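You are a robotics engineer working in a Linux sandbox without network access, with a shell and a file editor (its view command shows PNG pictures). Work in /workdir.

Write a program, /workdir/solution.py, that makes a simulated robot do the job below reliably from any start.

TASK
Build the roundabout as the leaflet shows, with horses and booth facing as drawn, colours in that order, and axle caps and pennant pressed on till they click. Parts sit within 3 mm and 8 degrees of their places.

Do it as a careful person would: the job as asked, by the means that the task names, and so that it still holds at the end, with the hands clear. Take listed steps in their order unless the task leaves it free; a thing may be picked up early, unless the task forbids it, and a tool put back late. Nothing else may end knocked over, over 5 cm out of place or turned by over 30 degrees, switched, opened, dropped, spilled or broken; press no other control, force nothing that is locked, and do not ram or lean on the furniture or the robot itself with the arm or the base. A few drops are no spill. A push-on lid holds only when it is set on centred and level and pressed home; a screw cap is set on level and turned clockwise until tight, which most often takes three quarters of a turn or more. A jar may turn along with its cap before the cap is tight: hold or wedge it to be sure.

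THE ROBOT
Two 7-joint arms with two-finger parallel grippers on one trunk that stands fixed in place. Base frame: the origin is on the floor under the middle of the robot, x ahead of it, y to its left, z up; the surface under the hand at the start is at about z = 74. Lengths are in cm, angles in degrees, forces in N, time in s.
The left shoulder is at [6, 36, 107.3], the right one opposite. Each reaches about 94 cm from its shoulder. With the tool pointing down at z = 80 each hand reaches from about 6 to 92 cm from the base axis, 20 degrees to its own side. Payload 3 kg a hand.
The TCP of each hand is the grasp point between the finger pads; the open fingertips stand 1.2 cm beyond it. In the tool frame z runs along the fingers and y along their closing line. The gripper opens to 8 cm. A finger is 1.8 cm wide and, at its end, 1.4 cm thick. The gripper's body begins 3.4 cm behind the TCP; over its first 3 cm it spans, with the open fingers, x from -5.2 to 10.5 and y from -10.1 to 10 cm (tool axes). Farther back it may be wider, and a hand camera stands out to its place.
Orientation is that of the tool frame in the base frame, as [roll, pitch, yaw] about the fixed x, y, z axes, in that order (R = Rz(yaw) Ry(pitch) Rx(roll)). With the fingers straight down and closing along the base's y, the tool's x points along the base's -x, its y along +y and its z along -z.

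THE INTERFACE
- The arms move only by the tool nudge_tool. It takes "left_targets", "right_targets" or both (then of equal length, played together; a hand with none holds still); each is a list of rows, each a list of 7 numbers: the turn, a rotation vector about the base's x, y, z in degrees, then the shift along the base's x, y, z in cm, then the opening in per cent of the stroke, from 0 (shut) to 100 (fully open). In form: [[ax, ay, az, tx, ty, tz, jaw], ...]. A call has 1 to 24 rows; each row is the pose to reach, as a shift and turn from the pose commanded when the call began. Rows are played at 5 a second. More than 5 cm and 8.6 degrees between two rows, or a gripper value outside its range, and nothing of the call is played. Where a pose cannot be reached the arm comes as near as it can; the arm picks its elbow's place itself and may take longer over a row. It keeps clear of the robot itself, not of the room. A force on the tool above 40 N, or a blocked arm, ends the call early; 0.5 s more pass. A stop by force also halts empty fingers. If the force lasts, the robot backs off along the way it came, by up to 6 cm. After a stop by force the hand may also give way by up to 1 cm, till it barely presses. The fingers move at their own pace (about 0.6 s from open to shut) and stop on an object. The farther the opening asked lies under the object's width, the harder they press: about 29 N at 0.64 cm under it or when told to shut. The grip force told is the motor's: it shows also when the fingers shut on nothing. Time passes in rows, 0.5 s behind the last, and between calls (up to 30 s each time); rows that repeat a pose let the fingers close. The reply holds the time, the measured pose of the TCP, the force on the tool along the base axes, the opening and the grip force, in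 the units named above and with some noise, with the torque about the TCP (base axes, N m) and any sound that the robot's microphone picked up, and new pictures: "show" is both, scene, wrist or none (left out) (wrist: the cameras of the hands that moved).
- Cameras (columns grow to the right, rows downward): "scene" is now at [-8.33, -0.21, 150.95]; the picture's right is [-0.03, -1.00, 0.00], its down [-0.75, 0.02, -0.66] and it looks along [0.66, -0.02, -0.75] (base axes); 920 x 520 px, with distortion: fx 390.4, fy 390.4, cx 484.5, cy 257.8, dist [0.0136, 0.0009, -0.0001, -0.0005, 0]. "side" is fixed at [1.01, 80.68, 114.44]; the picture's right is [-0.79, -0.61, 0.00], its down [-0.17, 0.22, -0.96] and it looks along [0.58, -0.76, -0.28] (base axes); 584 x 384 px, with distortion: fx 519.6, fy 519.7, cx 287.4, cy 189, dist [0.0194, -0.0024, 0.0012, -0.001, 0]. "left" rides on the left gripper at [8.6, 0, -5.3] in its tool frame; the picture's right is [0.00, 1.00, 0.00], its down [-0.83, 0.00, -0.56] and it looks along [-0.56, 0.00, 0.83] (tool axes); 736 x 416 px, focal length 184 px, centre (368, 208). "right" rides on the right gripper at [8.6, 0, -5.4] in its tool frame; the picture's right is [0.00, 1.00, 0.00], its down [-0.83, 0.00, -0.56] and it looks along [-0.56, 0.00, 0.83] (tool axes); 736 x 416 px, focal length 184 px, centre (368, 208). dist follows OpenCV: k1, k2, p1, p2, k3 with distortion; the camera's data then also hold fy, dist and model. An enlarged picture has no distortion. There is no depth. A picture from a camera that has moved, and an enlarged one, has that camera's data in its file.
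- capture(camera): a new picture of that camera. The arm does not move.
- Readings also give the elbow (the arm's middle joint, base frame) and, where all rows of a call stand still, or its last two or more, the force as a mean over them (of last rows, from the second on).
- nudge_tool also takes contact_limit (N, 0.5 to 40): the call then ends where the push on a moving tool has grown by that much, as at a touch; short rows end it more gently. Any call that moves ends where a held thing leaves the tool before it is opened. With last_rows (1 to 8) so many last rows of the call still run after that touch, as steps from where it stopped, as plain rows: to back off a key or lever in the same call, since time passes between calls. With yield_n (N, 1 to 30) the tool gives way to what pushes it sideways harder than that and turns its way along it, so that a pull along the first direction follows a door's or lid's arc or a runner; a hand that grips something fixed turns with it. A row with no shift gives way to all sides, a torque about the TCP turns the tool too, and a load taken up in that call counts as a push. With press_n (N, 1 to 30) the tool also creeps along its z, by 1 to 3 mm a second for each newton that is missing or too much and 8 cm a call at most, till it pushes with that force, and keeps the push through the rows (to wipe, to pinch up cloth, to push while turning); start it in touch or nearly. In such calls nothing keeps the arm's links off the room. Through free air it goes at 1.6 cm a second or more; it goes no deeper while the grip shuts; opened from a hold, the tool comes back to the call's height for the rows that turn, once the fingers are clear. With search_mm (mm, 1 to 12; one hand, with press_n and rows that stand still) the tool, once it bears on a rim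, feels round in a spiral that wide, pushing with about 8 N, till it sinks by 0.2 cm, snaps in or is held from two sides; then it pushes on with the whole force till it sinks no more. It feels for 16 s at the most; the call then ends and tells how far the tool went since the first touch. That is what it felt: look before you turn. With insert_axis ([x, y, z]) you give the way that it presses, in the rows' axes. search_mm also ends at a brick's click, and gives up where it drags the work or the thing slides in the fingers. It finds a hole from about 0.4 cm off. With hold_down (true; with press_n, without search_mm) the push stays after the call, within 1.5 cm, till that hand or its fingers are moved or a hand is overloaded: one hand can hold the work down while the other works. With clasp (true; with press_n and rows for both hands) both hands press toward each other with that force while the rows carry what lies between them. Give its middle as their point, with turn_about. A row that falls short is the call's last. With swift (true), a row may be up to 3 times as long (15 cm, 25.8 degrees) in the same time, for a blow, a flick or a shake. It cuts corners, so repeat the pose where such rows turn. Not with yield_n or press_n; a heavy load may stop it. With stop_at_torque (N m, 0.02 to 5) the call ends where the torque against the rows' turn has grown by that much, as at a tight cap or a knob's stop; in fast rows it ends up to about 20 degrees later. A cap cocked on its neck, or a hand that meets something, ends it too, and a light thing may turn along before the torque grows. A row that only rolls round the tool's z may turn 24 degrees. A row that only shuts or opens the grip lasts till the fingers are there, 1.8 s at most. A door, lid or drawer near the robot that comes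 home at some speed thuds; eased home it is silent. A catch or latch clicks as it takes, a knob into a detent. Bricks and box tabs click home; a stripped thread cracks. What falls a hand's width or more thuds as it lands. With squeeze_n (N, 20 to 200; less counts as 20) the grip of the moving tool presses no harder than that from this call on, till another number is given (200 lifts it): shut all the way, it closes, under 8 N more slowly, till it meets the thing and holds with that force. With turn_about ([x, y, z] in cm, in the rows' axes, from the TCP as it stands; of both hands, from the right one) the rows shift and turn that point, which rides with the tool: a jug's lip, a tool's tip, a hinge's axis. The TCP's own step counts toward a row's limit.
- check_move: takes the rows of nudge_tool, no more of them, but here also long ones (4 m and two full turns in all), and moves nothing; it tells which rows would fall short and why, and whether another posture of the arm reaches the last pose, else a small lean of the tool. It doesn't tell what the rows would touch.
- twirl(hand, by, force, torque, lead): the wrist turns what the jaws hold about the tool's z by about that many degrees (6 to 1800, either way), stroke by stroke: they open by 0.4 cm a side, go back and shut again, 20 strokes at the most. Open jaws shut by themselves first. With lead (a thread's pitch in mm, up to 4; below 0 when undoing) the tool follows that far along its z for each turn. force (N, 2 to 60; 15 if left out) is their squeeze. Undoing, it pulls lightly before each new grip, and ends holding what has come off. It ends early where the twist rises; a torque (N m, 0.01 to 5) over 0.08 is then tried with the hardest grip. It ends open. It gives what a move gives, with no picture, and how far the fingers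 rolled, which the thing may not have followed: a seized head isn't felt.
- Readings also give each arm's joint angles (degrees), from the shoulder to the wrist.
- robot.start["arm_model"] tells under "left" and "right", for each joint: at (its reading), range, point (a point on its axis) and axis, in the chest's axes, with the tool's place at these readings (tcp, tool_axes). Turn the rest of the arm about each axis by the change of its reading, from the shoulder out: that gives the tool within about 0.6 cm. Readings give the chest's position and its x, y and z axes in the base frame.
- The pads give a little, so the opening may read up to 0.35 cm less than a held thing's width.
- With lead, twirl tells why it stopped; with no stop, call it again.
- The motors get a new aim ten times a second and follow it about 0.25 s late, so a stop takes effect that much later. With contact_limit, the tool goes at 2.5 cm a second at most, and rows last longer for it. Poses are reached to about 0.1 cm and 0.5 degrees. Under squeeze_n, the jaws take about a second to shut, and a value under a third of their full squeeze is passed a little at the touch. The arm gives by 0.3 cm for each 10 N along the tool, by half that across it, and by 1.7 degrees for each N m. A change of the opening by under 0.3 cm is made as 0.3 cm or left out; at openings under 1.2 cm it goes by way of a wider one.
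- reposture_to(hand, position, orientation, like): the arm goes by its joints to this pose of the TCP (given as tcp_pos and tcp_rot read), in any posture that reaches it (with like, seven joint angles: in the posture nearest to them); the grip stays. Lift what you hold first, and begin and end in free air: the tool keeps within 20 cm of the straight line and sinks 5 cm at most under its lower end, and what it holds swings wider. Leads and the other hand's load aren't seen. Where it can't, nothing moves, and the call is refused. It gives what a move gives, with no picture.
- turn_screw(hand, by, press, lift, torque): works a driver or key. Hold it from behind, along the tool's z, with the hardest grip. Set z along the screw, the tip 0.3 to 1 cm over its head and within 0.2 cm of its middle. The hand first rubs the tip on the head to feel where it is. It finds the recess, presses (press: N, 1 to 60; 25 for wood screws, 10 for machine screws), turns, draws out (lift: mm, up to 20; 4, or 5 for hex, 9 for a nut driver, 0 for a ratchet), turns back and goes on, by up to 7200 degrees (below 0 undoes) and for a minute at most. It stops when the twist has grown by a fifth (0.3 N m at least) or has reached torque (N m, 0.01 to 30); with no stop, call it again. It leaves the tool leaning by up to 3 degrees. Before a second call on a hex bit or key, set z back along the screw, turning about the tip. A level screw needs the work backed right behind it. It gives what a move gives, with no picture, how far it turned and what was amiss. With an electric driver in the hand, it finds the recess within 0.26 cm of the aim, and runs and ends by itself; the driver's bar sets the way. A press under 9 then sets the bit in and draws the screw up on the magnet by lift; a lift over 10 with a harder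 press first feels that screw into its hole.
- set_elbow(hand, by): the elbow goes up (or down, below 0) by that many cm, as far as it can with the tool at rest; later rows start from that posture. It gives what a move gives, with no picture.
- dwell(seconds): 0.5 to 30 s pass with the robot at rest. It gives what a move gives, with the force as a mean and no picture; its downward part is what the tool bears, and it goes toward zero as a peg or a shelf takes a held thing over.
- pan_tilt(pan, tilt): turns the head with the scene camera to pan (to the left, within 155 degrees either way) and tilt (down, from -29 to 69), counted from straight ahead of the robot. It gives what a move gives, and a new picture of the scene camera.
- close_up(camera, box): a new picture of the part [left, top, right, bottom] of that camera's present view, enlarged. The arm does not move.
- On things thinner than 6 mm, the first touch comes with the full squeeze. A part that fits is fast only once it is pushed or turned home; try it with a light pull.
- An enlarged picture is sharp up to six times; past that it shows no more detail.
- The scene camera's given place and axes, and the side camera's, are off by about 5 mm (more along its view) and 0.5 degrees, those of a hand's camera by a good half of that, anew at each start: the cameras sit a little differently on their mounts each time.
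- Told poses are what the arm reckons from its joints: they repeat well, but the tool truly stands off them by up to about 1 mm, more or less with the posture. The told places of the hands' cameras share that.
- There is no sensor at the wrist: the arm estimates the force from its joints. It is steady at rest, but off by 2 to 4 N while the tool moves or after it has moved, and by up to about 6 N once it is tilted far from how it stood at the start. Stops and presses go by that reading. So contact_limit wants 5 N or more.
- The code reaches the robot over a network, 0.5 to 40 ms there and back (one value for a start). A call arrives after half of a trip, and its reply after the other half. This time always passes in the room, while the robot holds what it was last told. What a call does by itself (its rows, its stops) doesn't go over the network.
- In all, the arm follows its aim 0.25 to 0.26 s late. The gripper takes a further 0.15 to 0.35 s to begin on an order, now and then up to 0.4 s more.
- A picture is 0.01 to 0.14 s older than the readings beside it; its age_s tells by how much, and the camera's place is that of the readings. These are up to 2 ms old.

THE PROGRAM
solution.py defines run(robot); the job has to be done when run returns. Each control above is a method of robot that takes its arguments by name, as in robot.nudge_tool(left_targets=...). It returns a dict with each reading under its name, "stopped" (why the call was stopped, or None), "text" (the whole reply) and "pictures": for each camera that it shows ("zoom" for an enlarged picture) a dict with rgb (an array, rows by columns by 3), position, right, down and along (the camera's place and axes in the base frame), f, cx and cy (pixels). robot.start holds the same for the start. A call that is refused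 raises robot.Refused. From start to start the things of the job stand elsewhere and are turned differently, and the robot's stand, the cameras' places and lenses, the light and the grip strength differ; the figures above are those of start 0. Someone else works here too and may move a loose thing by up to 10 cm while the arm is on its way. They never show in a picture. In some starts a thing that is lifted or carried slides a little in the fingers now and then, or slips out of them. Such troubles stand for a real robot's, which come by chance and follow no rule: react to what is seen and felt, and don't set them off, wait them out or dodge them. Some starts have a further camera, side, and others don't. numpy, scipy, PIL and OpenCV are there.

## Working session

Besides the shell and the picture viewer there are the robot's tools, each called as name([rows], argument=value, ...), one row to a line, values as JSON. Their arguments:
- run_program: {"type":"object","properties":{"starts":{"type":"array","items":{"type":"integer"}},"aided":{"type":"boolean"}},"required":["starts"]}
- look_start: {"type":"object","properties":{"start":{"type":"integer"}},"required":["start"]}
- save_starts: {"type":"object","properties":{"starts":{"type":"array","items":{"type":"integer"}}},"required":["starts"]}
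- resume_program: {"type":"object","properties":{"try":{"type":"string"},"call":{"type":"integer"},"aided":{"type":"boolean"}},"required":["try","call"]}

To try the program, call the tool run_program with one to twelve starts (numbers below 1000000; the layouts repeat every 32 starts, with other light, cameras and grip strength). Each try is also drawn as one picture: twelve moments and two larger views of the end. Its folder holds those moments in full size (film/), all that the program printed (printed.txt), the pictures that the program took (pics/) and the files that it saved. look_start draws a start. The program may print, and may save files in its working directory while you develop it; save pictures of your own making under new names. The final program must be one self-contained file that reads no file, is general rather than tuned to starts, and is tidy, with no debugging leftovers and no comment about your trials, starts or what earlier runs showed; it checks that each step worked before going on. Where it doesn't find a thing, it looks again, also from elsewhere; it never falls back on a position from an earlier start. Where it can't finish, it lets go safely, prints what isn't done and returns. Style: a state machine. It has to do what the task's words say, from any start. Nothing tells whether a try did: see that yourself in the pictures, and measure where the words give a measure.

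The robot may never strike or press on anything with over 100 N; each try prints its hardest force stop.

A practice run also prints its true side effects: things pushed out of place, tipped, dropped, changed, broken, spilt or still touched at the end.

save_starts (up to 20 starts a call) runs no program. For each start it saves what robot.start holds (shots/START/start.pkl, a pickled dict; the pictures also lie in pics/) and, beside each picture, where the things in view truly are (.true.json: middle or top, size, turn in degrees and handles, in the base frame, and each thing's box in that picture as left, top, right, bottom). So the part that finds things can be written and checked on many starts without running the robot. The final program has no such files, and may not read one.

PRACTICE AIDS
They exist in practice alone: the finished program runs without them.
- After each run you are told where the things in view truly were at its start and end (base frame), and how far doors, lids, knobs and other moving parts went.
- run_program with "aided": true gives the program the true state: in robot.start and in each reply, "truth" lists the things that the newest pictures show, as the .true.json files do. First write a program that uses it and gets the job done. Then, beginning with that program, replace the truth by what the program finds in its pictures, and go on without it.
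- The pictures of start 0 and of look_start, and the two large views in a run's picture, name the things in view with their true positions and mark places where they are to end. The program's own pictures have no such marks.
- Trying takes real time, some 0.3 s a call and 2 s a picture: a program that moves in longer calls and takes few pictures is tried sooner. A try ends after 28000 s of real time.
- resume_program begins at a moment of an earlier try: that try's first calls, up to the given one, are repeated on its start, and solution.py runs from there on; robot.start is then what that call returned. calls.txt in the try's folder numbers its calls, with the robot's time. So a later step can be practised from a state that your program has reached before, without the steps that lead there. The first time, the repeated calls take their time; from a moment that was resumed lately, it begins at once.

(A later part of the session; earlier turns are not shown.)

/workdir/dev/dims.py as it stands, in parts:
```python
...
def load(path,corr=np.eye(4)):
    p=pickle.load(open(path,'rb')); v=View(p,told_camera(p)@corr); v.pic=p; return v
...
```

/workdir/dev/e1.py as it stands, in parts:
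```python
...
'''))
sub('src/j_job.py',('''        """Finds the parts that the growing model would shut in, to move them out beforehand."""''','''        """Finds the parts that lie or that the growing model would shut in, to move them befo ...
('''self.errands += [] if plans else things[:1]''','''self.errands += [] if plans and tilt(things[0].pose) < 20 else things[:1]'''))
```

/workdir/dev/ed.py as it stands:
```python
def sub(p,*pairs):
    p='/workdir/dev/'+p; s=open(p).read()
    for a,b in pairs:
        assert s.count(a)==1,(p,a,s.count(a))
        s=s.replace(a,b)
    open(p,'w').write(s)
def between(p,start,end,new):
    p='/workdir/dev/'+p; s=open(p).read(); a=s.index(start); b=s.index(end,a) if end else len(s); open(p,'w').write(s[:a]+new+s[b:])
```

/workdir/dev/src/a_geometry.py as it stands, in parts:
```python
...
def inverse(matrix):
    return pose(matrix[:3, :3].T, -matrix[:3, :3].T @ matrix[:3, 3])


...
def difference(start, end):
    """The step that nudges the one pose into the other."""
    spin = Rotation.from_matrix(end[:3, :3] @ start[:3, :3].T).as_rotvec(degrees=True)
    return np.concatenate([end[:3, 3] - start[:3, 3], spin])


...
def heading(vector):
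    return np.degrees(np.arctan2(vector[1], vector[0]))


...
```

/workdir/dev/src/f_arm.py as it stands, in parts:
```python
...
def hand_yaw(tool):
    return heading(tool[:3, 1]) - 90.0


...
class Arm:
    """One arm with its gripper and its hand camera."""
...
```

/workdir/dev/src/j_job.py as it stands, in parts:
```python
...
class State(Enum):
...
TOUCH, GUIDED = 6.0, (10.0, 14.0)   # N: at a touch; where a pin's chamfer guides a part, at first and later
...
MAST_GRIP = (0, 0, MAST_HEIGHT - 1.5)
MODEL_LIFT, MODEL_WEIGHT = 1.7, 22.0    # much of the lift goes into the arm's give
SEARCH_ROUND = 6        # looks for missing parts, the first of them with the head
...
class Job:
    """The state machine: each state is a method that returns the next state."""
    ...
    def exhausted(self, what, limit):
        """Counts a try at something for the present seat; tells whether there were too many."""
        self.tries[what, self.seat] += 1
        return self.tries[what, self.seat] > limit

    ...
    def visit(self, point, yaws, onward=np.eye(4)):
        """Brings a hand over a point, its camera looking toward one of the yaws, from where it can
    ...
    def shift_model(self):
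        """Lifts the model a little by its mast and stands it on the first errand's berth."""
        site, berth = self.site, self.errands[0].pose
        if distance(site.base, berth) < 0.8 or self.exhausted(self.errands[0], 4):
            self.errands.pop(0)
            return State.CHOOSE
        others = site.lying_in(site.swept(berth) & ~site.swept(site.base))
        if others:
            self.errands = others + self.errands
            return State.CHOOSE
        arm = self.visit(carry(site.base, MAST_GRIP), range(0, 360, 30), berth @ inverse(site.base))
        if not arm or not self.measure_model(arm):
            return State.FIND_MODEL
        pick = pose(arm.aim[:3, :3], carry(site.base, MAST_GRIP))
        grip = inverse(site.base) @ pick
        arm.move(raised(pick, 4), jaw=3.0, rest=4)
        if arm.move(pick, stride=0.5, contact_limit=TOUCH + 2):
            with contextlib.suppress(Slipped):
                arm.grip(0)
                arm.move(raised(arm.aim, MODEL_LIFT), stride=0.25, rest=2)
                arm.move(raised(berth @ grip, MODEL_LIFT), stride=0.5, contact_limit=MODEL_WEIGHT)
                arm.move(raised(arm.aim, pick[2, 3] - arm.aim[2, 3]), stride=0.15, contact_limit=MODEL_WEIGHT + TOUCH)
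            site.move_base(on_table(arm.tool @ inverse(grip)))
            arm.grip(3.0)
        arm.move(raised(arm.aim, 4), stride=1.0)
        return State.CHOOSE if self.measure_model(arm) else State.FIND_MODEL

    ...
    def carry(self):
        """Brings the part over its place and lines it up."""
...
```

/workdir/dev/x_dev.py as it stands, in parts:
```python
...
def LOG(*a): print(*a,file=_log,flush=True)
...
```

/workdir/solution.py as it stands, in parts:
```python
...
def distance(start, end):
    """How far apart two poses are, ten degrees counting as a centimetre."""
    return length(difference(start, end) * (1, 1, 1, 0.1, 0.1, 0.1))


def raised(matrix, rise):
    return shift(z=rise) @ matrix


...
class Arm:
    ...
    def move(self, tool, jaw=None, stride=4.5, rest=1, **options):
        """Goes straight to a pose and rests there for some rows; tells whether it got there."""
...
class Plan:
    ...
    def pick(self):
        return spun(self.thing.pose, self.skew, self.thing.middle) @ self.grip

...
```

run_program(starts=[122,119,106,124], aided=true)

```text
start 122: the program ran to its end; ended at 1053 s after 696 calls; force stops 0; side effects: none; picture: runs/038_start122/film.png
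truly, at the start (base frame, cm): thrust collar middle [69.8, 20.0, 74.4], turned -2.0 degrees; large gear middle [56.7, 19.6, 75.2], turned 2.0 degrees; idler gear middle [54.5, 0.9, 74.5], turned 119.0 degrees; red crank wheel middle [79.7, -11.4, 75.5], turned 26.0 degrees; pay booth middle [60.2, -35.9, 76.1], turned 18.0 degrees; roundabout deck middle [77.7, 31.5, 75.0], turned -19.0 degrees; red horse middle [84.6, 6.7, 75.9], turned 101.0 degrees; teal horse middle [78.1, -34.6, 75.9], turned 130.0 degrees; yellow horse middle [48.3, -3.6, 75.9], turned -96.0 degrees; red horse middle [79.4, -6.6, 75.9], turned 3.0 degrees; teal horse middle [48.5, 7.2, 75.9], turned 19.0 degrees; yellow horse middle [56.7, -14.8, 75.9], turned -112.0 degrees; purple striped drum middle [55.1, -28.7, 75.1], turned 145.0 degrees; red striped drum middle [86.0, -13.8, 75.1], turned 179.0 degrees; striped canopy middle [72.6, -23.7, 75.3], turned -113.0 degrees; axle cap middle [56.8, 6.8, 74.5], turned -154.0 degrees
truly, at the end (base frame, cm): thrust collar middle [69.7, 8.0, 76.4], turned 147.0 degrees; large gear middle [69.7, 8.0, 78.0], turned -30.0 degrees; idler gear middle [69.7, 2.5, 77.3], turned 90.0 degrees; red crank wheel middle [69.7, -0.6, 78.3], turned -89.0 degrees; pay booth middle [74.1, -0.3, 78.1], turned -90.0 degrees; roundabout deck middle [69.7, 8.0, 80.2], turned 150.0 degrees; red horse middle [74.3, 8.1, 81.3], turned 90.0 degrees; teal horse middle [67.5, 4.0, 81.3], turned -30.0 degrees; yellow horse middle [72.1, 4.1, 81.3], turned 30.0 degrees; red horse middle [65.1, 8.0, 81.3], turned -89.0 degrees; teal horse middle [71.9, 12.0, 81.3], turned 150.0 degrees; yellow horse middle [67.3, 12.0, 81.3], turned -149.0 degrees; purple striped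 drum middle [69.7, 8.0, 82.3], turned 90.0 degrees; red striped drum middle [69.7, 8.0, 84.5], turned -150.0 degrees; striped canopy middle [69.7, 8.0, 86.9], turned -90.0 degrees; axle cap middle [69.7, 2.5, 78.5], turned 177.0 degrees
The teal horse slipped out of the fingers.
The roundabout is built.

start 119: the program ran to its end; ended at 912 s after 575 calls; force stops 0; side effects: none; picture: runs/038_start119/film.png
truly, at the start (base frame, cm): thrust collar middle [73.7, 18.5, 74.4], turned 98.0 degrees; large gear middle [44.1, 3.0, 75.2], turned -43.0 degrees; idler gear middle [48.5, 28.3, 74.5], turned -114.0 degrees; red crank wheel middle [54.2, 6.7, 75.5], turned 1.0 degrees; pay booth middle [54.1, -12.0, 76.1], turned 34.0 degrees; roundabout deck middle [64.5, 30.8, 75.0], turned 80.0 degrees; red horse middle [68.6, -10.5, 75.9], turned 57.0 degrees; teal horse middle [79.8, 12.4, 75.9], turned 52.0 degrees; yellow horse middle [33.9, -1.6, 75.9], turned 17.0 degrees; red horse middle [66.6, -24.3, 75.9], turned -75.0 degrees; teal horse middle [70.3, -5.9, 75.9], turned 19.0 degrees; yellow horse middle [43.1, -12.2, 75.9], turned 122.0 degrees; purple striped drum middle [80.1, 6.6, 75.1], turned -145.0 degrees; red striped drum middle [80.6, -3.3, 75.1], turned -142.0 degrees; striped canopy middle [81.3, -30.5, 75.3], turned -109.0 degrees; axle cap middle [65.2, -16.3, 74.5], turned 19.0 degrees
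truly, at the end (base frame, cm): thrust collar middle [64.7, 8.0, 76.4], turned -97.0 degrees; large gear middle [64.7, 8.0, 78.0], turned 150.0 degrees; idler gear middle [64.7, 2.5, 77.3], turned -180.0 degrees; red crank wheel middle [64.7, -0.6, 78.3], turned -89.0 degrees; pay booth middle [69.1, -0.3, 78.1], turned -90.0 degrees; roundabout deck middle [64.7, 8.0, 80.2], turned -150.0 degrees; red horse middle [60.1, 8.0, 81.3], turned -90.0 degrees; teal horse middle [62.4, 4.0, 81.3], turned -30.0 degrees; yellow horse middle [67.0, 4.0, 81.3], turned 30.0 degrees; red horse middle [69.3, 8.0, 81.3], turned 90.0 degrees; teal horse middle [67.0, 12.0, 81.3], turned 149.0 degrees; yellow horse middle [62.4, 12.0, 81.3], turned -150.0 degrees; purple striped drum middle [64.7, 8.0, 82.3], turned 90.0 degrees; red striped drum middle [64.7, 8.0, 84.5], turned -30.0 degrees; striped canopy middle [64.7, 8.0, 86.9], turned -90.0 degrees; axle cap middle [64.7, -0.6, 78.5], turned -71.0 degrees
The roundabout is built.

start 106: the program ran to its end; ended at 1259 s after 744 calls; force stops 0; side effects: none; picture: runs/038_start106/film.png
truly, at the start (base frame, cm): thrust collar middle [54.2, 0.5, 74.4], turned 69.0 degrees; large gear middle [66.0, 28.4, 75.2], turned -104.0 degrees; idler gear middle [87.3, 5.4, 74.5], turned 25.0 degrees; red crank wheel middle [62.8, 8.3, 75.5], turned -177.0 degrees; pay booth middle [56.7, -6.1, 76.1], turned -175.0 degrees; roundabout deck middle [80.3, 31.4, 75.0], turned -167.0 degrees; red horse middle [62.6, -1.7, 75.9], turned 145.0 degrees; teal horse middle [86.7, -1.2, 75.9], turned 60.0 degrees; yellow horse middle [49.8, -11.0, 75.9], turned -172.0 degrees; red horse middle [82.4, -20.8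, 75.9], turned 129.0 degrees; teal horse middle [65.0, -16.3, 75.9], turned 53.0 degrees; yellow horse middle [64.2, -22.8, 75.9], turned 96.0 degrees; purple striped drum middle [69.4, -25.7, 75.1], turned -43.0 degrees; red striped drum middle [52.5, -17.8, 75.1], turned -28.0 degrees; striped canopy middle [85.4, -31.4, 75.3], turned 163.0 degrees; axle cap middle [91.0, 17.1, 74.5], turned 34.0 degrees
truly, at the end (base frame, cm): thrust collar middle [75.1, 8.3, 76.4], turned -172.0 degrees; large gear middle [75.1, 8.3, 78.0], turned -152.0 degrees; idler gear middle [74.9, 2.8, 77.3], turned 178.0 degrees; red crank wheel middle [74.7, -0.3, 78.3], turned -91.0 degrees; pay booth middle [79.2, -0.2, 78.1], turned -92.0 degrees; roundabout deck middle [75.1, 8.3, 80.2], turned 149.0 degrees; red horse middle [79.7, 8.3, 81.3], turned 89.0 degrees; teal horse middle [77.4, 12.3, 81.3], turned 149.0 degrees; yellow horse middle [77.3, 4.3, 81.3], turned 29.0 degrees; red horse middle [70.5, 8.4, 81.3], turned -93.0 degrees; teal horse middle [72.7, 4.4, 81.3], turned -31.0 degrees; yellow horse middle [72.8, 12.3, 81.3], turned -151.0 degrees; purple striped drum middle [75.1, 8.3, 82.3], turned 28.0 degrees; red striped drum middle [75.1, 8.3, 84.5], turned 148.0 degrees; striped canopy middle [75.1, 8.3, 86.9], turned -137.0 degrees; axle cap middle [74.8, -0.3, 78.5], turned 32.0 degrees
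The roundabout is built.

start 124: the program ran to its end; ended at 851 s after 551 calls; force stops 0; side effects: none; picture: runs/038_start124/film.png
truly, at the start (base frame, cm): thrust collar middle [58.3, 21.5, 74.4], turned 128.0 degrees; large gear middle [48.0, 27.3, 75.2], turned 89.0 degrees; idler gear middle [60.2, -15.3, 74.5], turned -54.0 degrees; red crank wheel middle [43.4, 3.3, 75.5], turned 161.0 degrees; pay booth middle [51.2, -16.5, 76.1], turned -176.0 degrees; roundabout deck middle [69.7, 26.8, 75.0], turned 14.0 degrees; red horse middle [79.9, -13.0, 75.9], turned 125.0 degrees; teal horse middle [66.5, -6.6, 75.9], turned -21.0 degrees; yellow horse middle [65.1, -26.7, 75.9], turned -100.0 degrees; red horse middle [78.3, -7.2, 75.9], turned -101.0 degrees; teal horse middle [53.5, 5.3, 75.9], turned -30.0 degrees; yellow horse middle [75.9, 11.9, 75.9], turned -112.0 degrees; purple striped drum middle [74.9, 7.0, 75.1], turned 142.0 degrees; red striped drum middle [73.1, -11.8, 75.1], turned 149.0 degrees; striped canopy middle [87.1, -33.7, 75.3], turned -136.0 degrees; axle cap middle [36.4, -11.7, 74.5], turned 67.0 degrees
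truly, at the end (base frame, cm): thrust collar middle [64.7, 8.0, 76.4], turned 53.0 degrees; large gear middle [64.7, 8.0, 78.0], turned 30.0 degrees; idler gear middle [64.7, 2.5, 77.3], turned 90.0 degrees; red crank wheel middle [64.7, -0.6, 78.3], turned -90.0 degrees; pay booth middle [69.1, -0.3, 78.1], turned -90.0 degrees; roundabout deck middle [64.7, 8.1, 80.2], turned 30.0 degrees; red horse middle [60.1, 8.0, 81.3], turned -90.0 degrees; teal horse middle [67.0, 12.1, 81.3], turned 151.0 degrees; yellow horse middle [67.1, 4.1, 81.3], turned 30.0 degrees; red horse middle [69.3, 8.1, 81.3], turned 90.0 degrees; teal horse middle [62.5, 4.0, 81.3], turned -30.0 degrees; yellow horse middle [62.4, 12.0, 81.3], turned -149.0 degrees; purple striped drum middle [64.7, 8.1, 82.3], turned 150.0 degrees; red striped drum middle [64.7, 8.1, 84.5], turned 150.0 degrees; striped canopy middle [64.7, 8.0, 86.9], turned 180.0 degrees; axle cap middle [64.7, 2.5, 78.5], turned -174.0 degrees
The roundabout is built.
```

```bash
cd /workdir/dev; python brief.py '038*' | grep -v TRUTH | cut -c1-170 | head -70; ls ../runs/038_start106/film; python -c "
from PIL import Image; print(Image.open('/workdir/runs/038_start106/film.png').size)"
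```

```text
== 038_start106
   #1 detect 18/18 [('pennant', 0.72, [82.2, -9.0], 90)]
  [40] rehearse->CHOOSE ['idler gear', 'teal horse', 'pennant'] (15.0s)
  [40] choose->APPROACH teal horse right table c12.5 w1.05 SKEW-18 pick [86.58 -1.4 77.32] y42 l37 place [ 46.2 -27. 77.36] y-180 l37 (1.4s)
   #4 refit teal horse 0.90 moved [ 0.3 0.01 0.03 0.11 -0.29 -0.11] at [ 46.31 -27. 75.59] yaw 179.7 tilt 0.4
  [58] carry->CARRY (1.0s)
  [68] choose->APPROACH pennant right table c12.6 w1.4 pick [83.38 -8.37 75.63] y9 l31 place [44.66 -1.13 75.58] y111 l-46 (0.8s)
   #12 relocate pennant 0.71 moved [ 0.17 -0.13 -0. 0. 0. -17.19] at [45.13 -2. 74. ] yaw -16.8 tilt 0.0
  [91] choose->EXAMINE (0.6s)
  [91] examine->SEARCH (1.7s)
   #13 detect 0/0 []
  [103] choose->CHOOSE (8.0s)
  [103] choose->SHIFT_MODEL (0.0s)
  [116] shift_model->CHOOSE (18.0s)
  [116] choose->SHIFT_MODEL (0.0s)
  [129] shift_model->CHOOSE (18.9s)
  [129] choose->SHIFT_MODEL (0.0s)
  [142] shift_model->CHOOSE (22.2s)
  [142] choose->SHIFT_MODEL (0.0s)
  [155] shift_model->CHOOSE (22.7s)
  [155] choose->SHIFT_MODEL (0.0s)
  [155] shift_model->CHOOSE (0.0s)
  [155] choose->APPROACH idler gear left table c9.4 w1.3 pick [87.32 5.43 75.83] y158 l-29 place [46.97 7.97 75.87] y-135 l-29 (0.7s)
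  [178] choose->SHIFT_MODEL (0.0s)
  [191] shift_model->CHOOSE (18.0s)
  [191] choose->SHIFT_MODEL (0.0s)
  [191] shift_model->CHOOSE (0.0s)
[191] >> pay booth right seat c0.4 w2.0 pick [56.92 -6.2 76.28] y4 l-38 place [79.19 -0.38 78.28] y-92 l-38 (0.5s)
   #19 relocate pay booth 0.90 moved [ 0.08 -0. -0. -0. -0. -179.94] at [56.71 -6.14 74. ] yaw -174.7 tilt 0.0
  [202] approach->CHOOSE (1.9s)
[225] >> thrust collar left seat c6.2 w1.8 pick [54.25 0.66 75.62] y75 l-46 place [74.81 8.27 78.97] y-167 l-46 (0.5s)
   #29 seat [ 0.08 -0.25 -0.02 -0.02 0. 0.22] 0.90
  [360] choose->APPROACH axle cap left table c10.9 w1.3 pick [90.98 17.17 75.69] y165 l-38 place [52.09 4.03 75.73] y15 l-38 (1.0s)
[411] >> deck left seat c0.7 w2.2 pick [80.22 31.27 75.81] y-122 l-46 place [74.87 8.14 81. ] y-167 l-46 (0.9s)
   #67 seat [ 0.01 0.01 -0. -0. 0.01 -0. ] 0.48
[436] >> red horse left seat c2.5 w1.05 pick [62.64 -1.79 76.83] y145 l-38 place [79.72 8.15 82.23] y88 l-38 (1.4s)
   call 450 reposture_to REFUSED it found no way there; nothing moved left [80. 8. 97.]
[466] >> red horse right seat c2.0 w1.05 pick [ 82.47 -20.92 76.83] y-52 l37 place [70.43 8.23 82.3 ] y88 l37 (0.4s)
   #78 seat [-0.02 0.11 -0.01 0.45 -0.21 0.03] 0.55
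  [488] lower->CARRY open 0.96 F [ 0.8 0.9 -1.3] off [ 0.01 -0.09 0.75] (0.0s)
   #81 seat [ 0.04 0.04 -0.01 0.5 -0.53 -0.24] 0.58
  [497] lower->CARRY open 0.96 F [0. 1.1 1.1] off [-0.06 -0.01 0.7 ] (0.0s)
[592] >> teal horse right seat c3.3 w1.05 pick [ 64.95 -16.52 77.33] y52 l31 place [72.64 4.29 82.73] y-31 l31 (0.5s)
  [614] lower->CARRY open 0.96 F [ 2.5 0.1 -0.4] off [-0.09 -0.05 0.71] (0.0s)
  [623] lower->CARRY open 0.96 F [ 0.9 -0.7 -0.8] off [-0.02 -0. 0.67] (0.0s)
[715] >> pennant left seat c1.1 w1.4 pick [45.13 -2. 75.35] y2 l0 place [75.12 8.21 89.6 ] y-77 l0 (0.4s)
   #146 relocate pennant 0.75 moved [ 0.01 -0.09 -0. 0. 0. -17.45] at [75.11 8.12 88.26] yaw -109.5 tilt 0.0
  [742] choose->RETREAT (0.0s)
  elbow-wall 12.299999999999997 cpu 244.44953629
  snaps 3
== 038_start119
  [37] rehearse->CHOOSE ['pennant'] (14.1s)
  [37] choose->APPROACH pennant right table c11.9 w1.4 pick [ 55.81 -17.59 75.59] y1 l-46 place [ 48.84 -22.68 75.6 ] y-159 l31 (0.3s)
   #5 relocate pennant 0.86 moved [ 0.01 -0.11 -0. 0. 0. -21.37] at [ 48.2 -23.07 74. ] yaw -110.7 tilt 0.0
[59] >> pay booth right seat c0.0 w2.8 pick [ 54.08 -12.06 76.31] y125 l-10 place [69.02 -0.31 78.31] y0 l-10 (0.5s)
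  [68] approach->CHOOSE (1.8s)
[92] >> thrust collar left seat c6.2 w1.8 pick [73.71 18.74 75.62] y90 l-46 place [64.58 7.72 78.97] y-105 l-46 (0.4s)
   call 106 reposture_to REFUSED it found no way there; nothing moved left [ 65. 8. 100.]
[250] >> deck left seat c0.4 w2.2 pick [64.52 30.94 75.84] y81 l-38 place [64.83 8.07 81.03] y30 l-38 (0.9s)
   #44 relocate deck 0.16 moved [-1.09 0.36 0. 0. 0. 0.39] at [63.4 31.12 74.01] yaw 20.9 tilt 0.0
  [257] approach->SEARCH (1.0s)
   #45 detect 1/1 [('deck', 0.92, [56.6, 25.5], 0)]
[392] >> teal horse left seat c6.1 w1.05 SKEW18 pick [70.05 -5.98 77.11] y-144 l-38 place [67.23 11.83 82.58] y-30 l-38 (1.4s)
   call 400: stop 11 (left hand): the force on the tool changed by as muc {} [([70.07, -5.96, 77.15], [0.5, 0.9, 2.8])]
   call 406 reposture_to REFUSED it found no way there; nothing moved left [67. 12. 92.]
  [420] choose->APPROACH teal horse left table c9.5 w1.05 SKEW-18 pick [79.68 12.34 76.86] y-145 l-10 place [47.94 -0. 76.9 ] y-180 l-10 (1.2s)
[468] >> purple drum left seat c5.8 w2.4 pick [80.15 6.64 76.12] y-38 l10 place [64.63 8.02 85.4 ] y-165 l10 (0.4s)
   call 490: stop 6 (left hand): force {} [([64.68, 8.0, 85.68], [-0.6, 0.8, 1.4])]
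[549] >> pennant right seat c1.2 w1.4 pick [ 48.2 -23.07 75.35] y109 l0 place [64.7 7.99 89.6 ] y120 l0 (0.4s)
  [573] choose->RETREAT (0.0s)
00_0s.png
01_32s.png
02_95s.png
03_141s.png
04_219s.png
05_324s.png
06_415s.png
07_572s.png
08_785s.png
09_969s.png
10_1131s.png
11_1259s.png
(1280, 1000)
```

View /workdir/runs/038_start106/film.png

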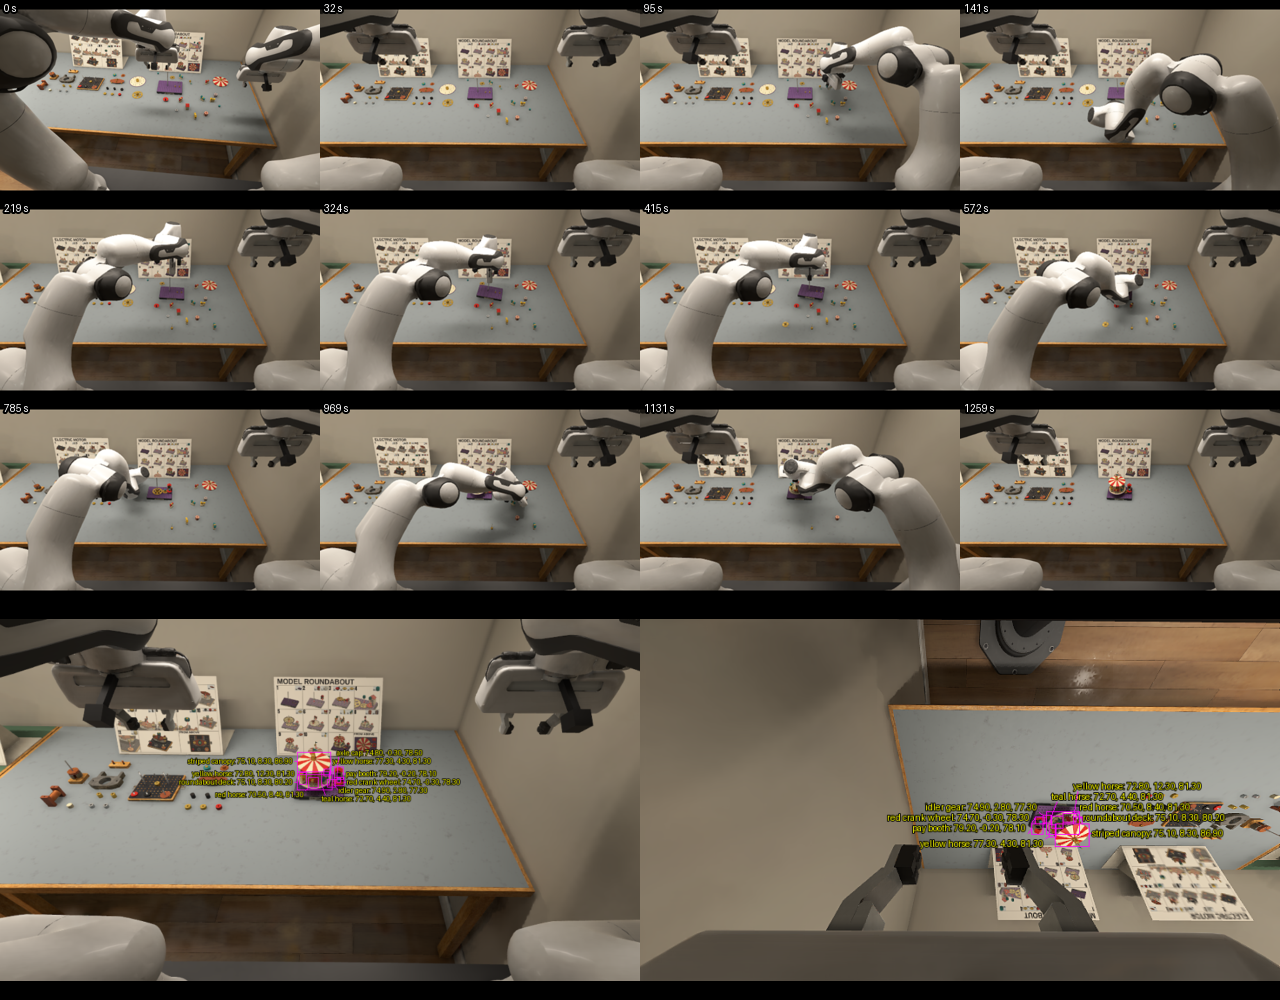

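```bash
cd /workdir/runs/038_start106; sed -n 104,130p calls.txt | tr '\n' ';'; echo; ls pics | awk -F_ '$1>=104 && $1<=192' | grep png | tr '\n' ' '; python - <<'E'
import cv2,glob,numpy as np
fs=[f for f in sorted(glob.glob('pics/*_zoom.png')) if 104<=int(f[5:8])<=191]
ims=[cv2.resize(cv2.imread(f)[::-1,::-1],(460,260)) for f in fs]
for im,f in zip(ims,fs): cv2.putText(im,f[5:8],(4,18),0,.6,(0,255,255),2)
while len(ims)%4: ims.append(ims[0]*0)
cv2.imwrite('/workdir/dev/s1.png',np.vstack([np.hstack(ims[i:i+4]) for i in range(0,len(ims),4)]))
E
```

```text
104 174.0 s nudge_tool;105 177.1 s reposture_to;106 178.7 s nudge_tool;107 178.7 s close_up;108 185.3 s nudge_tool;109 187.7 s nudge_tool;110 189.6 s nudge_tool;111 192.7 s nudge_tool;112 197.4 s nudge_tool;113 200.5 s nudge_tool;114 204.1 s nudge_tool;115 205.6 s nudge_tool;116 205.6 s close_up;117 219.3 s nudge_tool;118 220.1 s reposture_to;119 222.4 s nudge_tool;120 222.4 s close_up;121 230.0 s nudge_tool;122 232.3 s nudge_tool;123 234.3 s nudge_tool;124 237.3 s nudge_tool;125 239.0 s nudge_tool;126 242.1 s nudge_tool;127 245.7 s nudge_tool;128 247.2 s nudge_tool;129 247.2 s close_up;130 260.5 s nudge_tool;
109_zoom.png 112_scene.png 113_zoom.png 114_zoom.png 115_zoom.png 116_zoom.png 117_zoom.png 118_zoom.png 119_zoom.png 120_zoom.png 121_zoom.png 126_zoom.png 137_zoom.png 142_zoom.png 153_zoom.png 158_zoom.png 168_zoom.png 173_zoom.png 183_zoom.png 190_zoom.png 
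```

View /workdir/dev/s1.png

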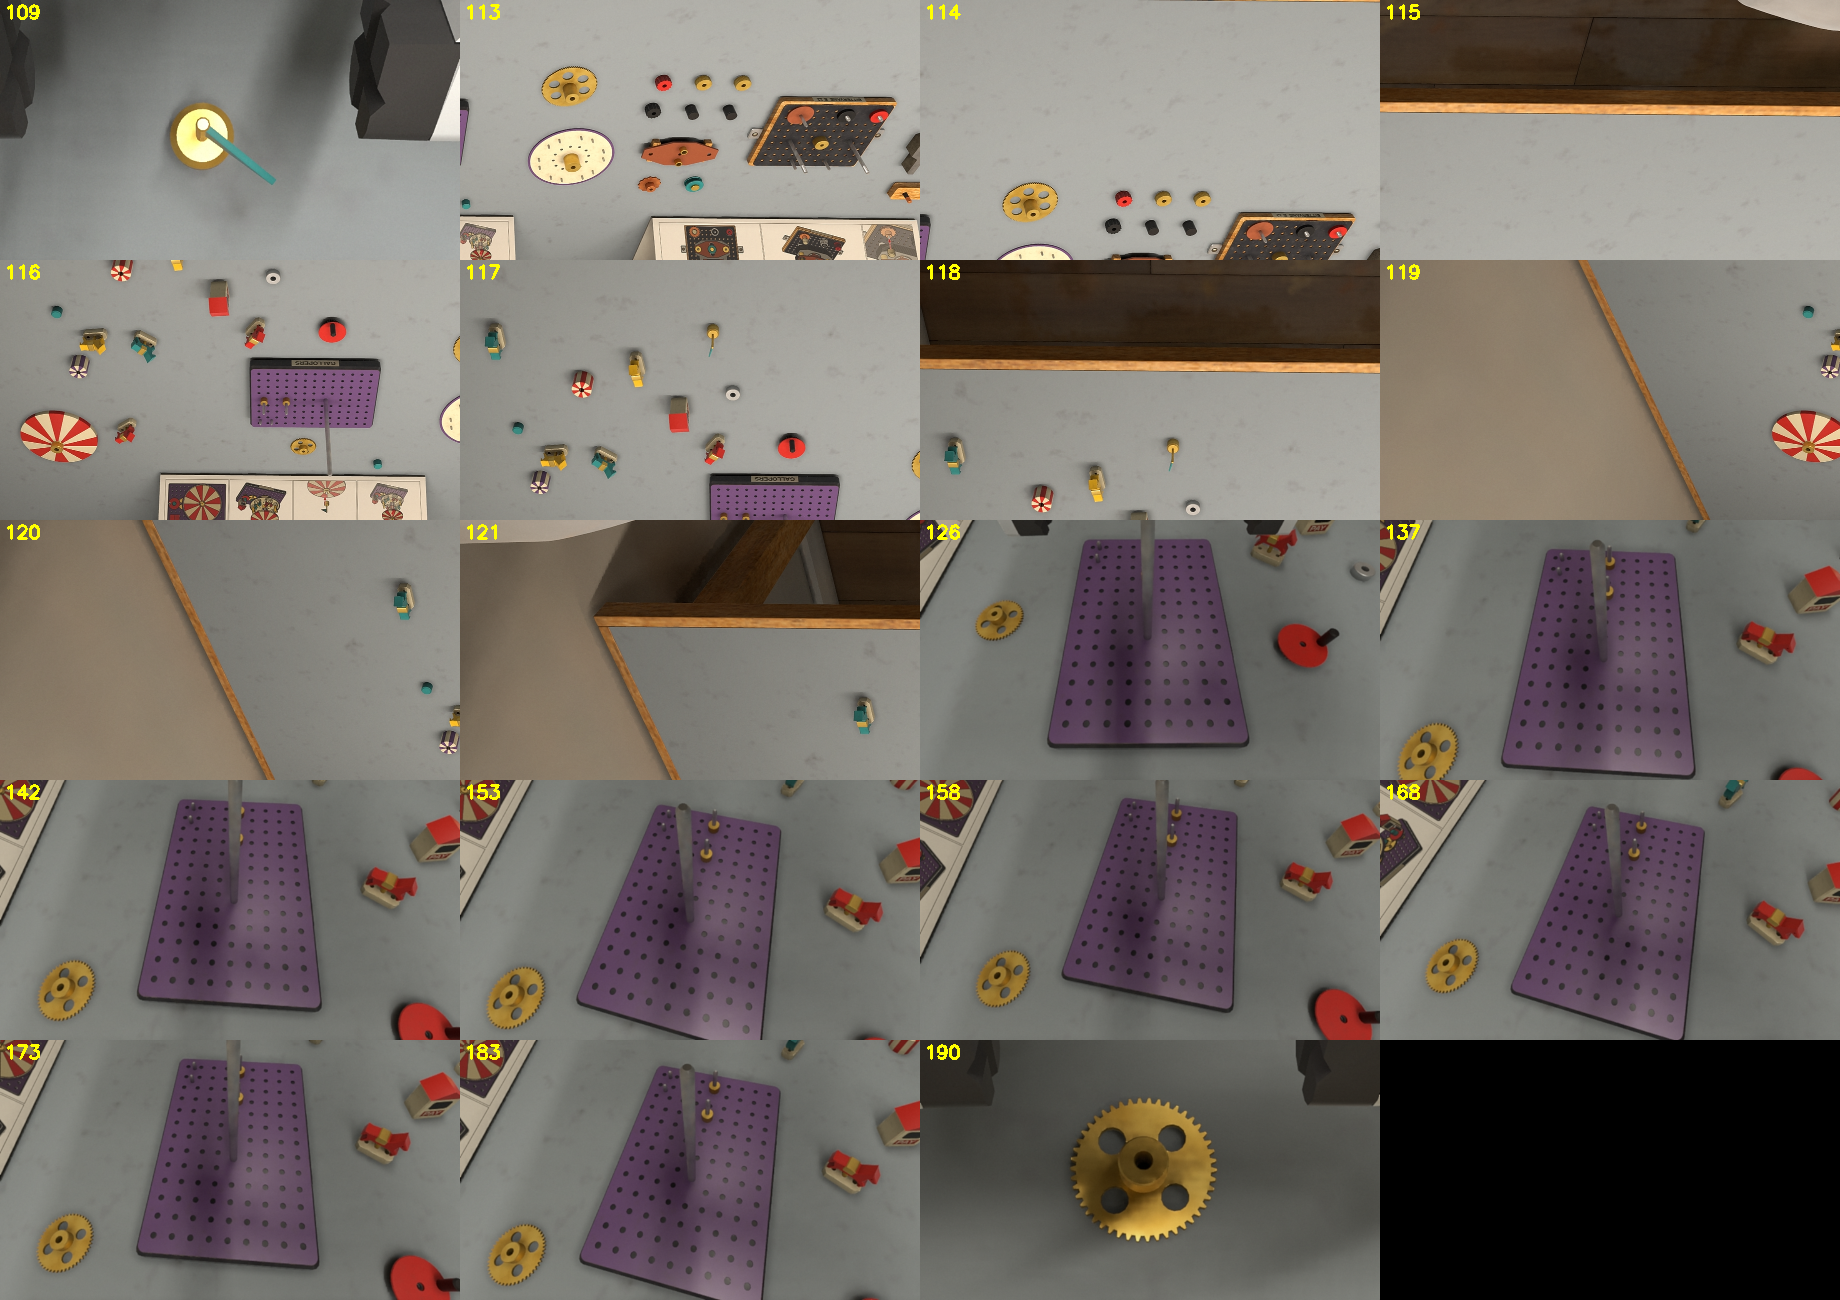

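```bash
cd /workdir/runs; grep -c "shift_model->" 02[6-9]*/log.txt 03*/log.txt | grep -v ":0" | tr '\n' ' '; echo; sed -n 104,116p 038_start106/calls.txt | tr '\n' ';'; grep -n "shift_model" -B1 -A1 034_start42/log.txt | cut -c1-150 | head -20; python - <<'E'
import json,glob
for n in (126,137,142,153,183):
    j=json.load(open(f'038_start106/pics/{n}_zoom.json')); print(n,j['position'],j['right'],j['along'])
E
```

```text
026_start10/log.txt:33 026_start26/log.txt:10 028_start10/log.txt:7 028_start26/log.txt:10 029_start19/log.txt:7 032_start13/log.txt:31 032_start2/log.txt:26 032_start29/log.txt:9 032_start7/log.txt:22 034_start42/log.txt:5 038_start106/log.txt:7 
104 174.0 s nudge_tool;105 177.1 s reposture_to;106 178.7 s nudge_tool;107 178.7 s close_up;108 185.3 s nudge_tool;109 187.7 s nudge_tool;110 189.6 s nudge_tool;111 192.7 s nudge_tool;112 197.4 s nudge_tool;113 200.5 s nudge_tool;114 204.1 s nudge_tool;115 205.6 s nudge_tool;116 205.6 s close_up;14-[55] choose->SHIFT_MODEL  (0.0s)
15:[55] shift_model->CHOOSE  (0.1s)
16-[55] choose->APPROACH pennant right table c13.6 w1.4 pick [83.31 -8.32 75.63] y10 l31 place [ 45.67 -26.13  75.58] y111 l-46 (0.2s)
--
24-[76] choose->SHIFT_MODEL  (0.0s)
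25:[91] shift_model->CHOOSE  (16.8s)
26-[91] choose->SHIFT_MODEL  (0.0s)
27:[91] shift_model->CHOOSE  (0.0s)
28-[91] choose->APPROACH idler gear left table c8.7 w1.3 pick [87.24  5.42 75.89] y155 l-38 place [48.09 14.03 75.93] y15 l-38 (0.6s)
--
36-[116] choose->SHIFT_MODEL  (0.0s)
37:[129] shift_model->CHOOSE  (16.8s)
38-[129] choose->SHIFT_MODEL  (0.0s)
39:[129] shift_model->CHOOSE  (0.0s)
40-[129] choose->APPROACH teal horse right table c11.5 w1.05 SKEW-18 pick [86.47 -1.41 76.83] y42 l37 place [ 44.14 -19.23  76.87] y120 l37 (0.5s)
126 [74.52, 16.75, 93.05] [1.0, 0.0014, 0.0019] [0.0024, -0.5582, -0.8296]
137 [74.59, 6.76, 97.05] [1.0, -0.0058, 0.0044] [0.0004, -0.5593, -0.829]
142 [75.14, 8.15, 96.71] [1.0, 0.0, -0.0002] [-0.0002, -0.5592, -0.829]
153 [73.96, 6.79, 97.0] [0.9982, 0.0601, 0.0043] [0.0374, -0.5606, -0.8272]
183 [73.93, 6.74, 96.98] [0.9976, 0.0698, -0.0053] [0.0349, -0.5623, -0.8263]
```

```bash
cd /workdir/dev; python - <<'E'
from ed import *
sub('src/j_job.py',('''        arm = self.visit(carry(site.base, MAST_GRIP), range(0, 360, 30), berth @ inverse(site.base))
''','''        mast, motion = carry(site.base, MAST_GRIP), berth @ inverse(site.base)
        lengthwise = heading(site.base[:, 0]) + np.array([-90, 90])
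        arm = self.visit(mast, lengthwise, motion) or self.visit(mast, range(0, 360, 30), motion)
'''),
('''        """Lifts the model a little by its mast and stands it on the first errand's berth."""''',
'''        """Lifts the model a little by its mast and stands it on the first errand's berth. The mast is
        off the middle, so the model hangs level only if the fingers close along the base."""'''))
E
cat > x_exp.py <<'E'

_sm=Job.shift_model
def _shift(self):
    b=self.errands[0].pose; r=_sm(self); LOG('   base off',difference(b,self.site.base),[ (a.side,round(hand_yaw(a.tool)),a.force) for a in self.arms])
    if not any(isinstance(e,Berth) for e in self.errands): return State.DONE
    return r
Job.shift_model=_shift
_mv=Arm.move
def _move(self,tool,*a,**k):
    r=_mv(self,tool,*a,**k)
    if self.jaw==0 and not _job[0].held: LOG('    mv',self.tool[:3,3],self.force,self.opening,k)
    return r
Arm.move=_move
E
./build.sh x_dev.py x_exp.py
```

```text
(no output)
```

run_program(starts=[106], aided=true)

```text
start 106: the program ran to its end; ended at 289 s after 151 calls; force stops 0; side effects: none; picture: runs/039_start106/film.png
truly, at the start (base frame, cm): thrust collar middle [54.2, 0.5, 74.4], turned 69.0 degrees; large gear middle [66.0, 28.4, 75.2], turned -104.0 degrees; idler gear middle [87.3, 5.4, 74.5], turned 25.0 degrees; red crank wheel middle [62.8, 8.3, 75.5], turned -177.0 degrees; pay booth middle [56.7, -6.1, 76.1], turned -175.0 degrees; roundabout deck middle [80.3, 31.4, 75.0], turned -167.0 degrees; red horse middle [62.6, -1.7, 75.9], turned 145.0 degrees; teal horse middle [86.7, -1.2, 75.9], turned 60.0 degrees; yellow horse middle [49.8, -11.0, 75.9], turned -172.0 degrees; red horse middle [82.4, -20.8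, 75.9], turned 129.0 degrees; teal horse middle [65.0, -16.3, 75.9], turned 53.0 degrees; yellow horse middle [64.2, -22.8, 75.9], turned 96.0 degrees; purple striped drum middle [69.4, -25.7, 75.1], turned -43.0 degrees; red striped drum middle [52.5, -17.8, 75.1], turned -28.0 degrees; striped canopy middle [85.4, -31.4, 75.3], turned 163.0 degrees; axle cap middle [91.0, 17.1, 74.5], turned 34.0 degrees
truly, at the end (base frame, cm): thrust collar middle [54.2, 0.5, 74.4], turned 69.0 degrees; large gear middle [66.0, 28.4, 75.2], turned -104.0 degrees; idler gear middle [47.9, 14.0, 74.5], turned -60.0 degrees; red crank wheel middle [62.8, 8.3, 75.5], turned -177.0 degrees; pay booth middle [56.7, -6.1, 76.1], turned -175.0 degrees; roundabout deck middle [80.3, 31.4, 75.0], turned -167.0 degrees; red horse middle [62.6, -1.7, 75.9], turned 145.0 degrees; teal horse middle [45.8, -27.1, 75.9], turned -177.0 degrees; yellow horse middle [49.8, -11.0, 75.9], turned -172.0 degrees; red horse middle [82.4, -20.8, 75.9], turned 129.0 degrees; teal horse middle [65.0, -16.3, 75.9], turned 53.0 degrees; yellow horse middle [64.2, -22.8, 75.9], turned 96.0 degrees; purple striped drum middle [69.4, -25.7, 75.1], turned -43.0 degrees; red striped drum middle [52.5, -17.8, 75.1], turned -28.0 degrees; striped canopy middle [85.4, -31.4, 75.3], turned 163.0 degrees; axle cap middle [91.0, 17.1, 74.5], turned 34.0 degrees
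Not fitted: pay booth, thrust collar, large gear, idler gear, crank wheel, axle cap, axle cap, deck, red horse, red horse, yellow horse, yellow horse, teal horse, teal horse, purple drum, red drum, canopy, pennant
```

```bash
cd /workdir/runs; grep "base off\|  mv\|call " 039_start106/log.txt | cut -c1-200
```

```text
    mv [86.45 -1.59 77.34] [0.3 1.5 0. ] 0.96 {'jaw': 0, 'rest': 4}
    mv [83.32 -8.54 75.65] [ 0.8  0.9 -1. ] 1.33 {'jaw': 0, 'rest': 4}
    mv [74.7   7.95 87.51] [-1.1  2.9 -0.4] 0.58 {'jaw': 0, 'rest': 4}
    mv [74.7   7.86 89.21] [ -0.5   1.5 -22. ] 0.61 {'stride': 0.25, 'rest': 2}
    mv [74.67 -1.98 89.09] [ -1.7   0.6 -21.5] 0.61 {'stride': 0.5, 'contact_limit': 22.0}
    mv [74.69 -2.02 87.56] [ -0.6   2.  -20.3] 0.58 {'stride': 0.15, 'contact_limit': 28.0}
   base off [ 0.1  -0.    0.    0.    0.    0.45] [('left', 0, array([ 1.9,  0.3, -0.4])), ('right', 0, array([0. , 0.2, 0.3]))]
   base off [ 0.1  -0.    0.    0.    0.    0.45] [('left', 0, array([ 1.9,  0.3, -0.4])), ('right', 0, array([0. , 0.2, 0.3]))]
    mv [87.23  5.45 75.85] [0.7 0.3 0.6] 1.16 {'jaw': 0, 'rest': 4}
    mv [74.81 -1.98 87.48] [ 0.4 -0.2 -1. ] 0.58 {'jaw': 0, 'rest': 4}
    mv [74.83 -2.06 89.24] [ -2.    0.4 -19.5] 0.61 {'stride': 0.25, 'rest': 2}
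    mv [74.71  7.97 89.23] [ -0.6  -2.4 -20.8] 0.61 {'stride': 0.5, 'contact_limit': 22.0}
    mv [74.73  7.93 87.56] [ -1.5   2.  -17.5] 0.58 {'stride': 0.15, 'contact_limit': 28.0}
   base off [ 0.07  0.02  0.    0.    0.   -0.12] [('left', 0, array([ 0.3,  0.3, -0.2])), ('right', 0, array([0. , 0.2, 0.3]))]
   base off [ 0.07  0.02  0.    0.    0.   -0.12] [('left', 0, array([ 0.3,  0.3, -0.2])), ('right', 0, array([0. , 0.2, 0.3]))]
```

```bash
cd /workdir/dev; python - <<'E'
from ed import *
sub('src/j_job.py',('distance(site.base, berth) < 0.8 or self.exhausted(self.errands[0], 4)','distance(site.base, berth) < 0.3 or self.exhausted(self.errands[0], 4)'),
('MODEL_LIFT, MODEL_WEIGHT = 1.7, 22.0    # much of the lift goes into the arm\'s give','MODEL_LIFT, MODEL_WEIGHT = 1.7, 22.0    # cm, N'),
('''                arm.move(raised(arm.aim, pick[2, 3] - arm.aim[2, 3]), stride=0.15, contact_limit=MODEL_WEIGHT + TOUCH)
''','''                arm.move(raised(arm.aim, pick[2, 3] - arm.aim[2, 3] - 0.15), stride=0.15,
                         contact_limit=MODEL_WEIGHT + TOUCH)
'''))
E
./build.sh x_dev.py; python -m py_compile ../solution.py; rm -rf ../__pycache__
```

```text
(no output)
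```

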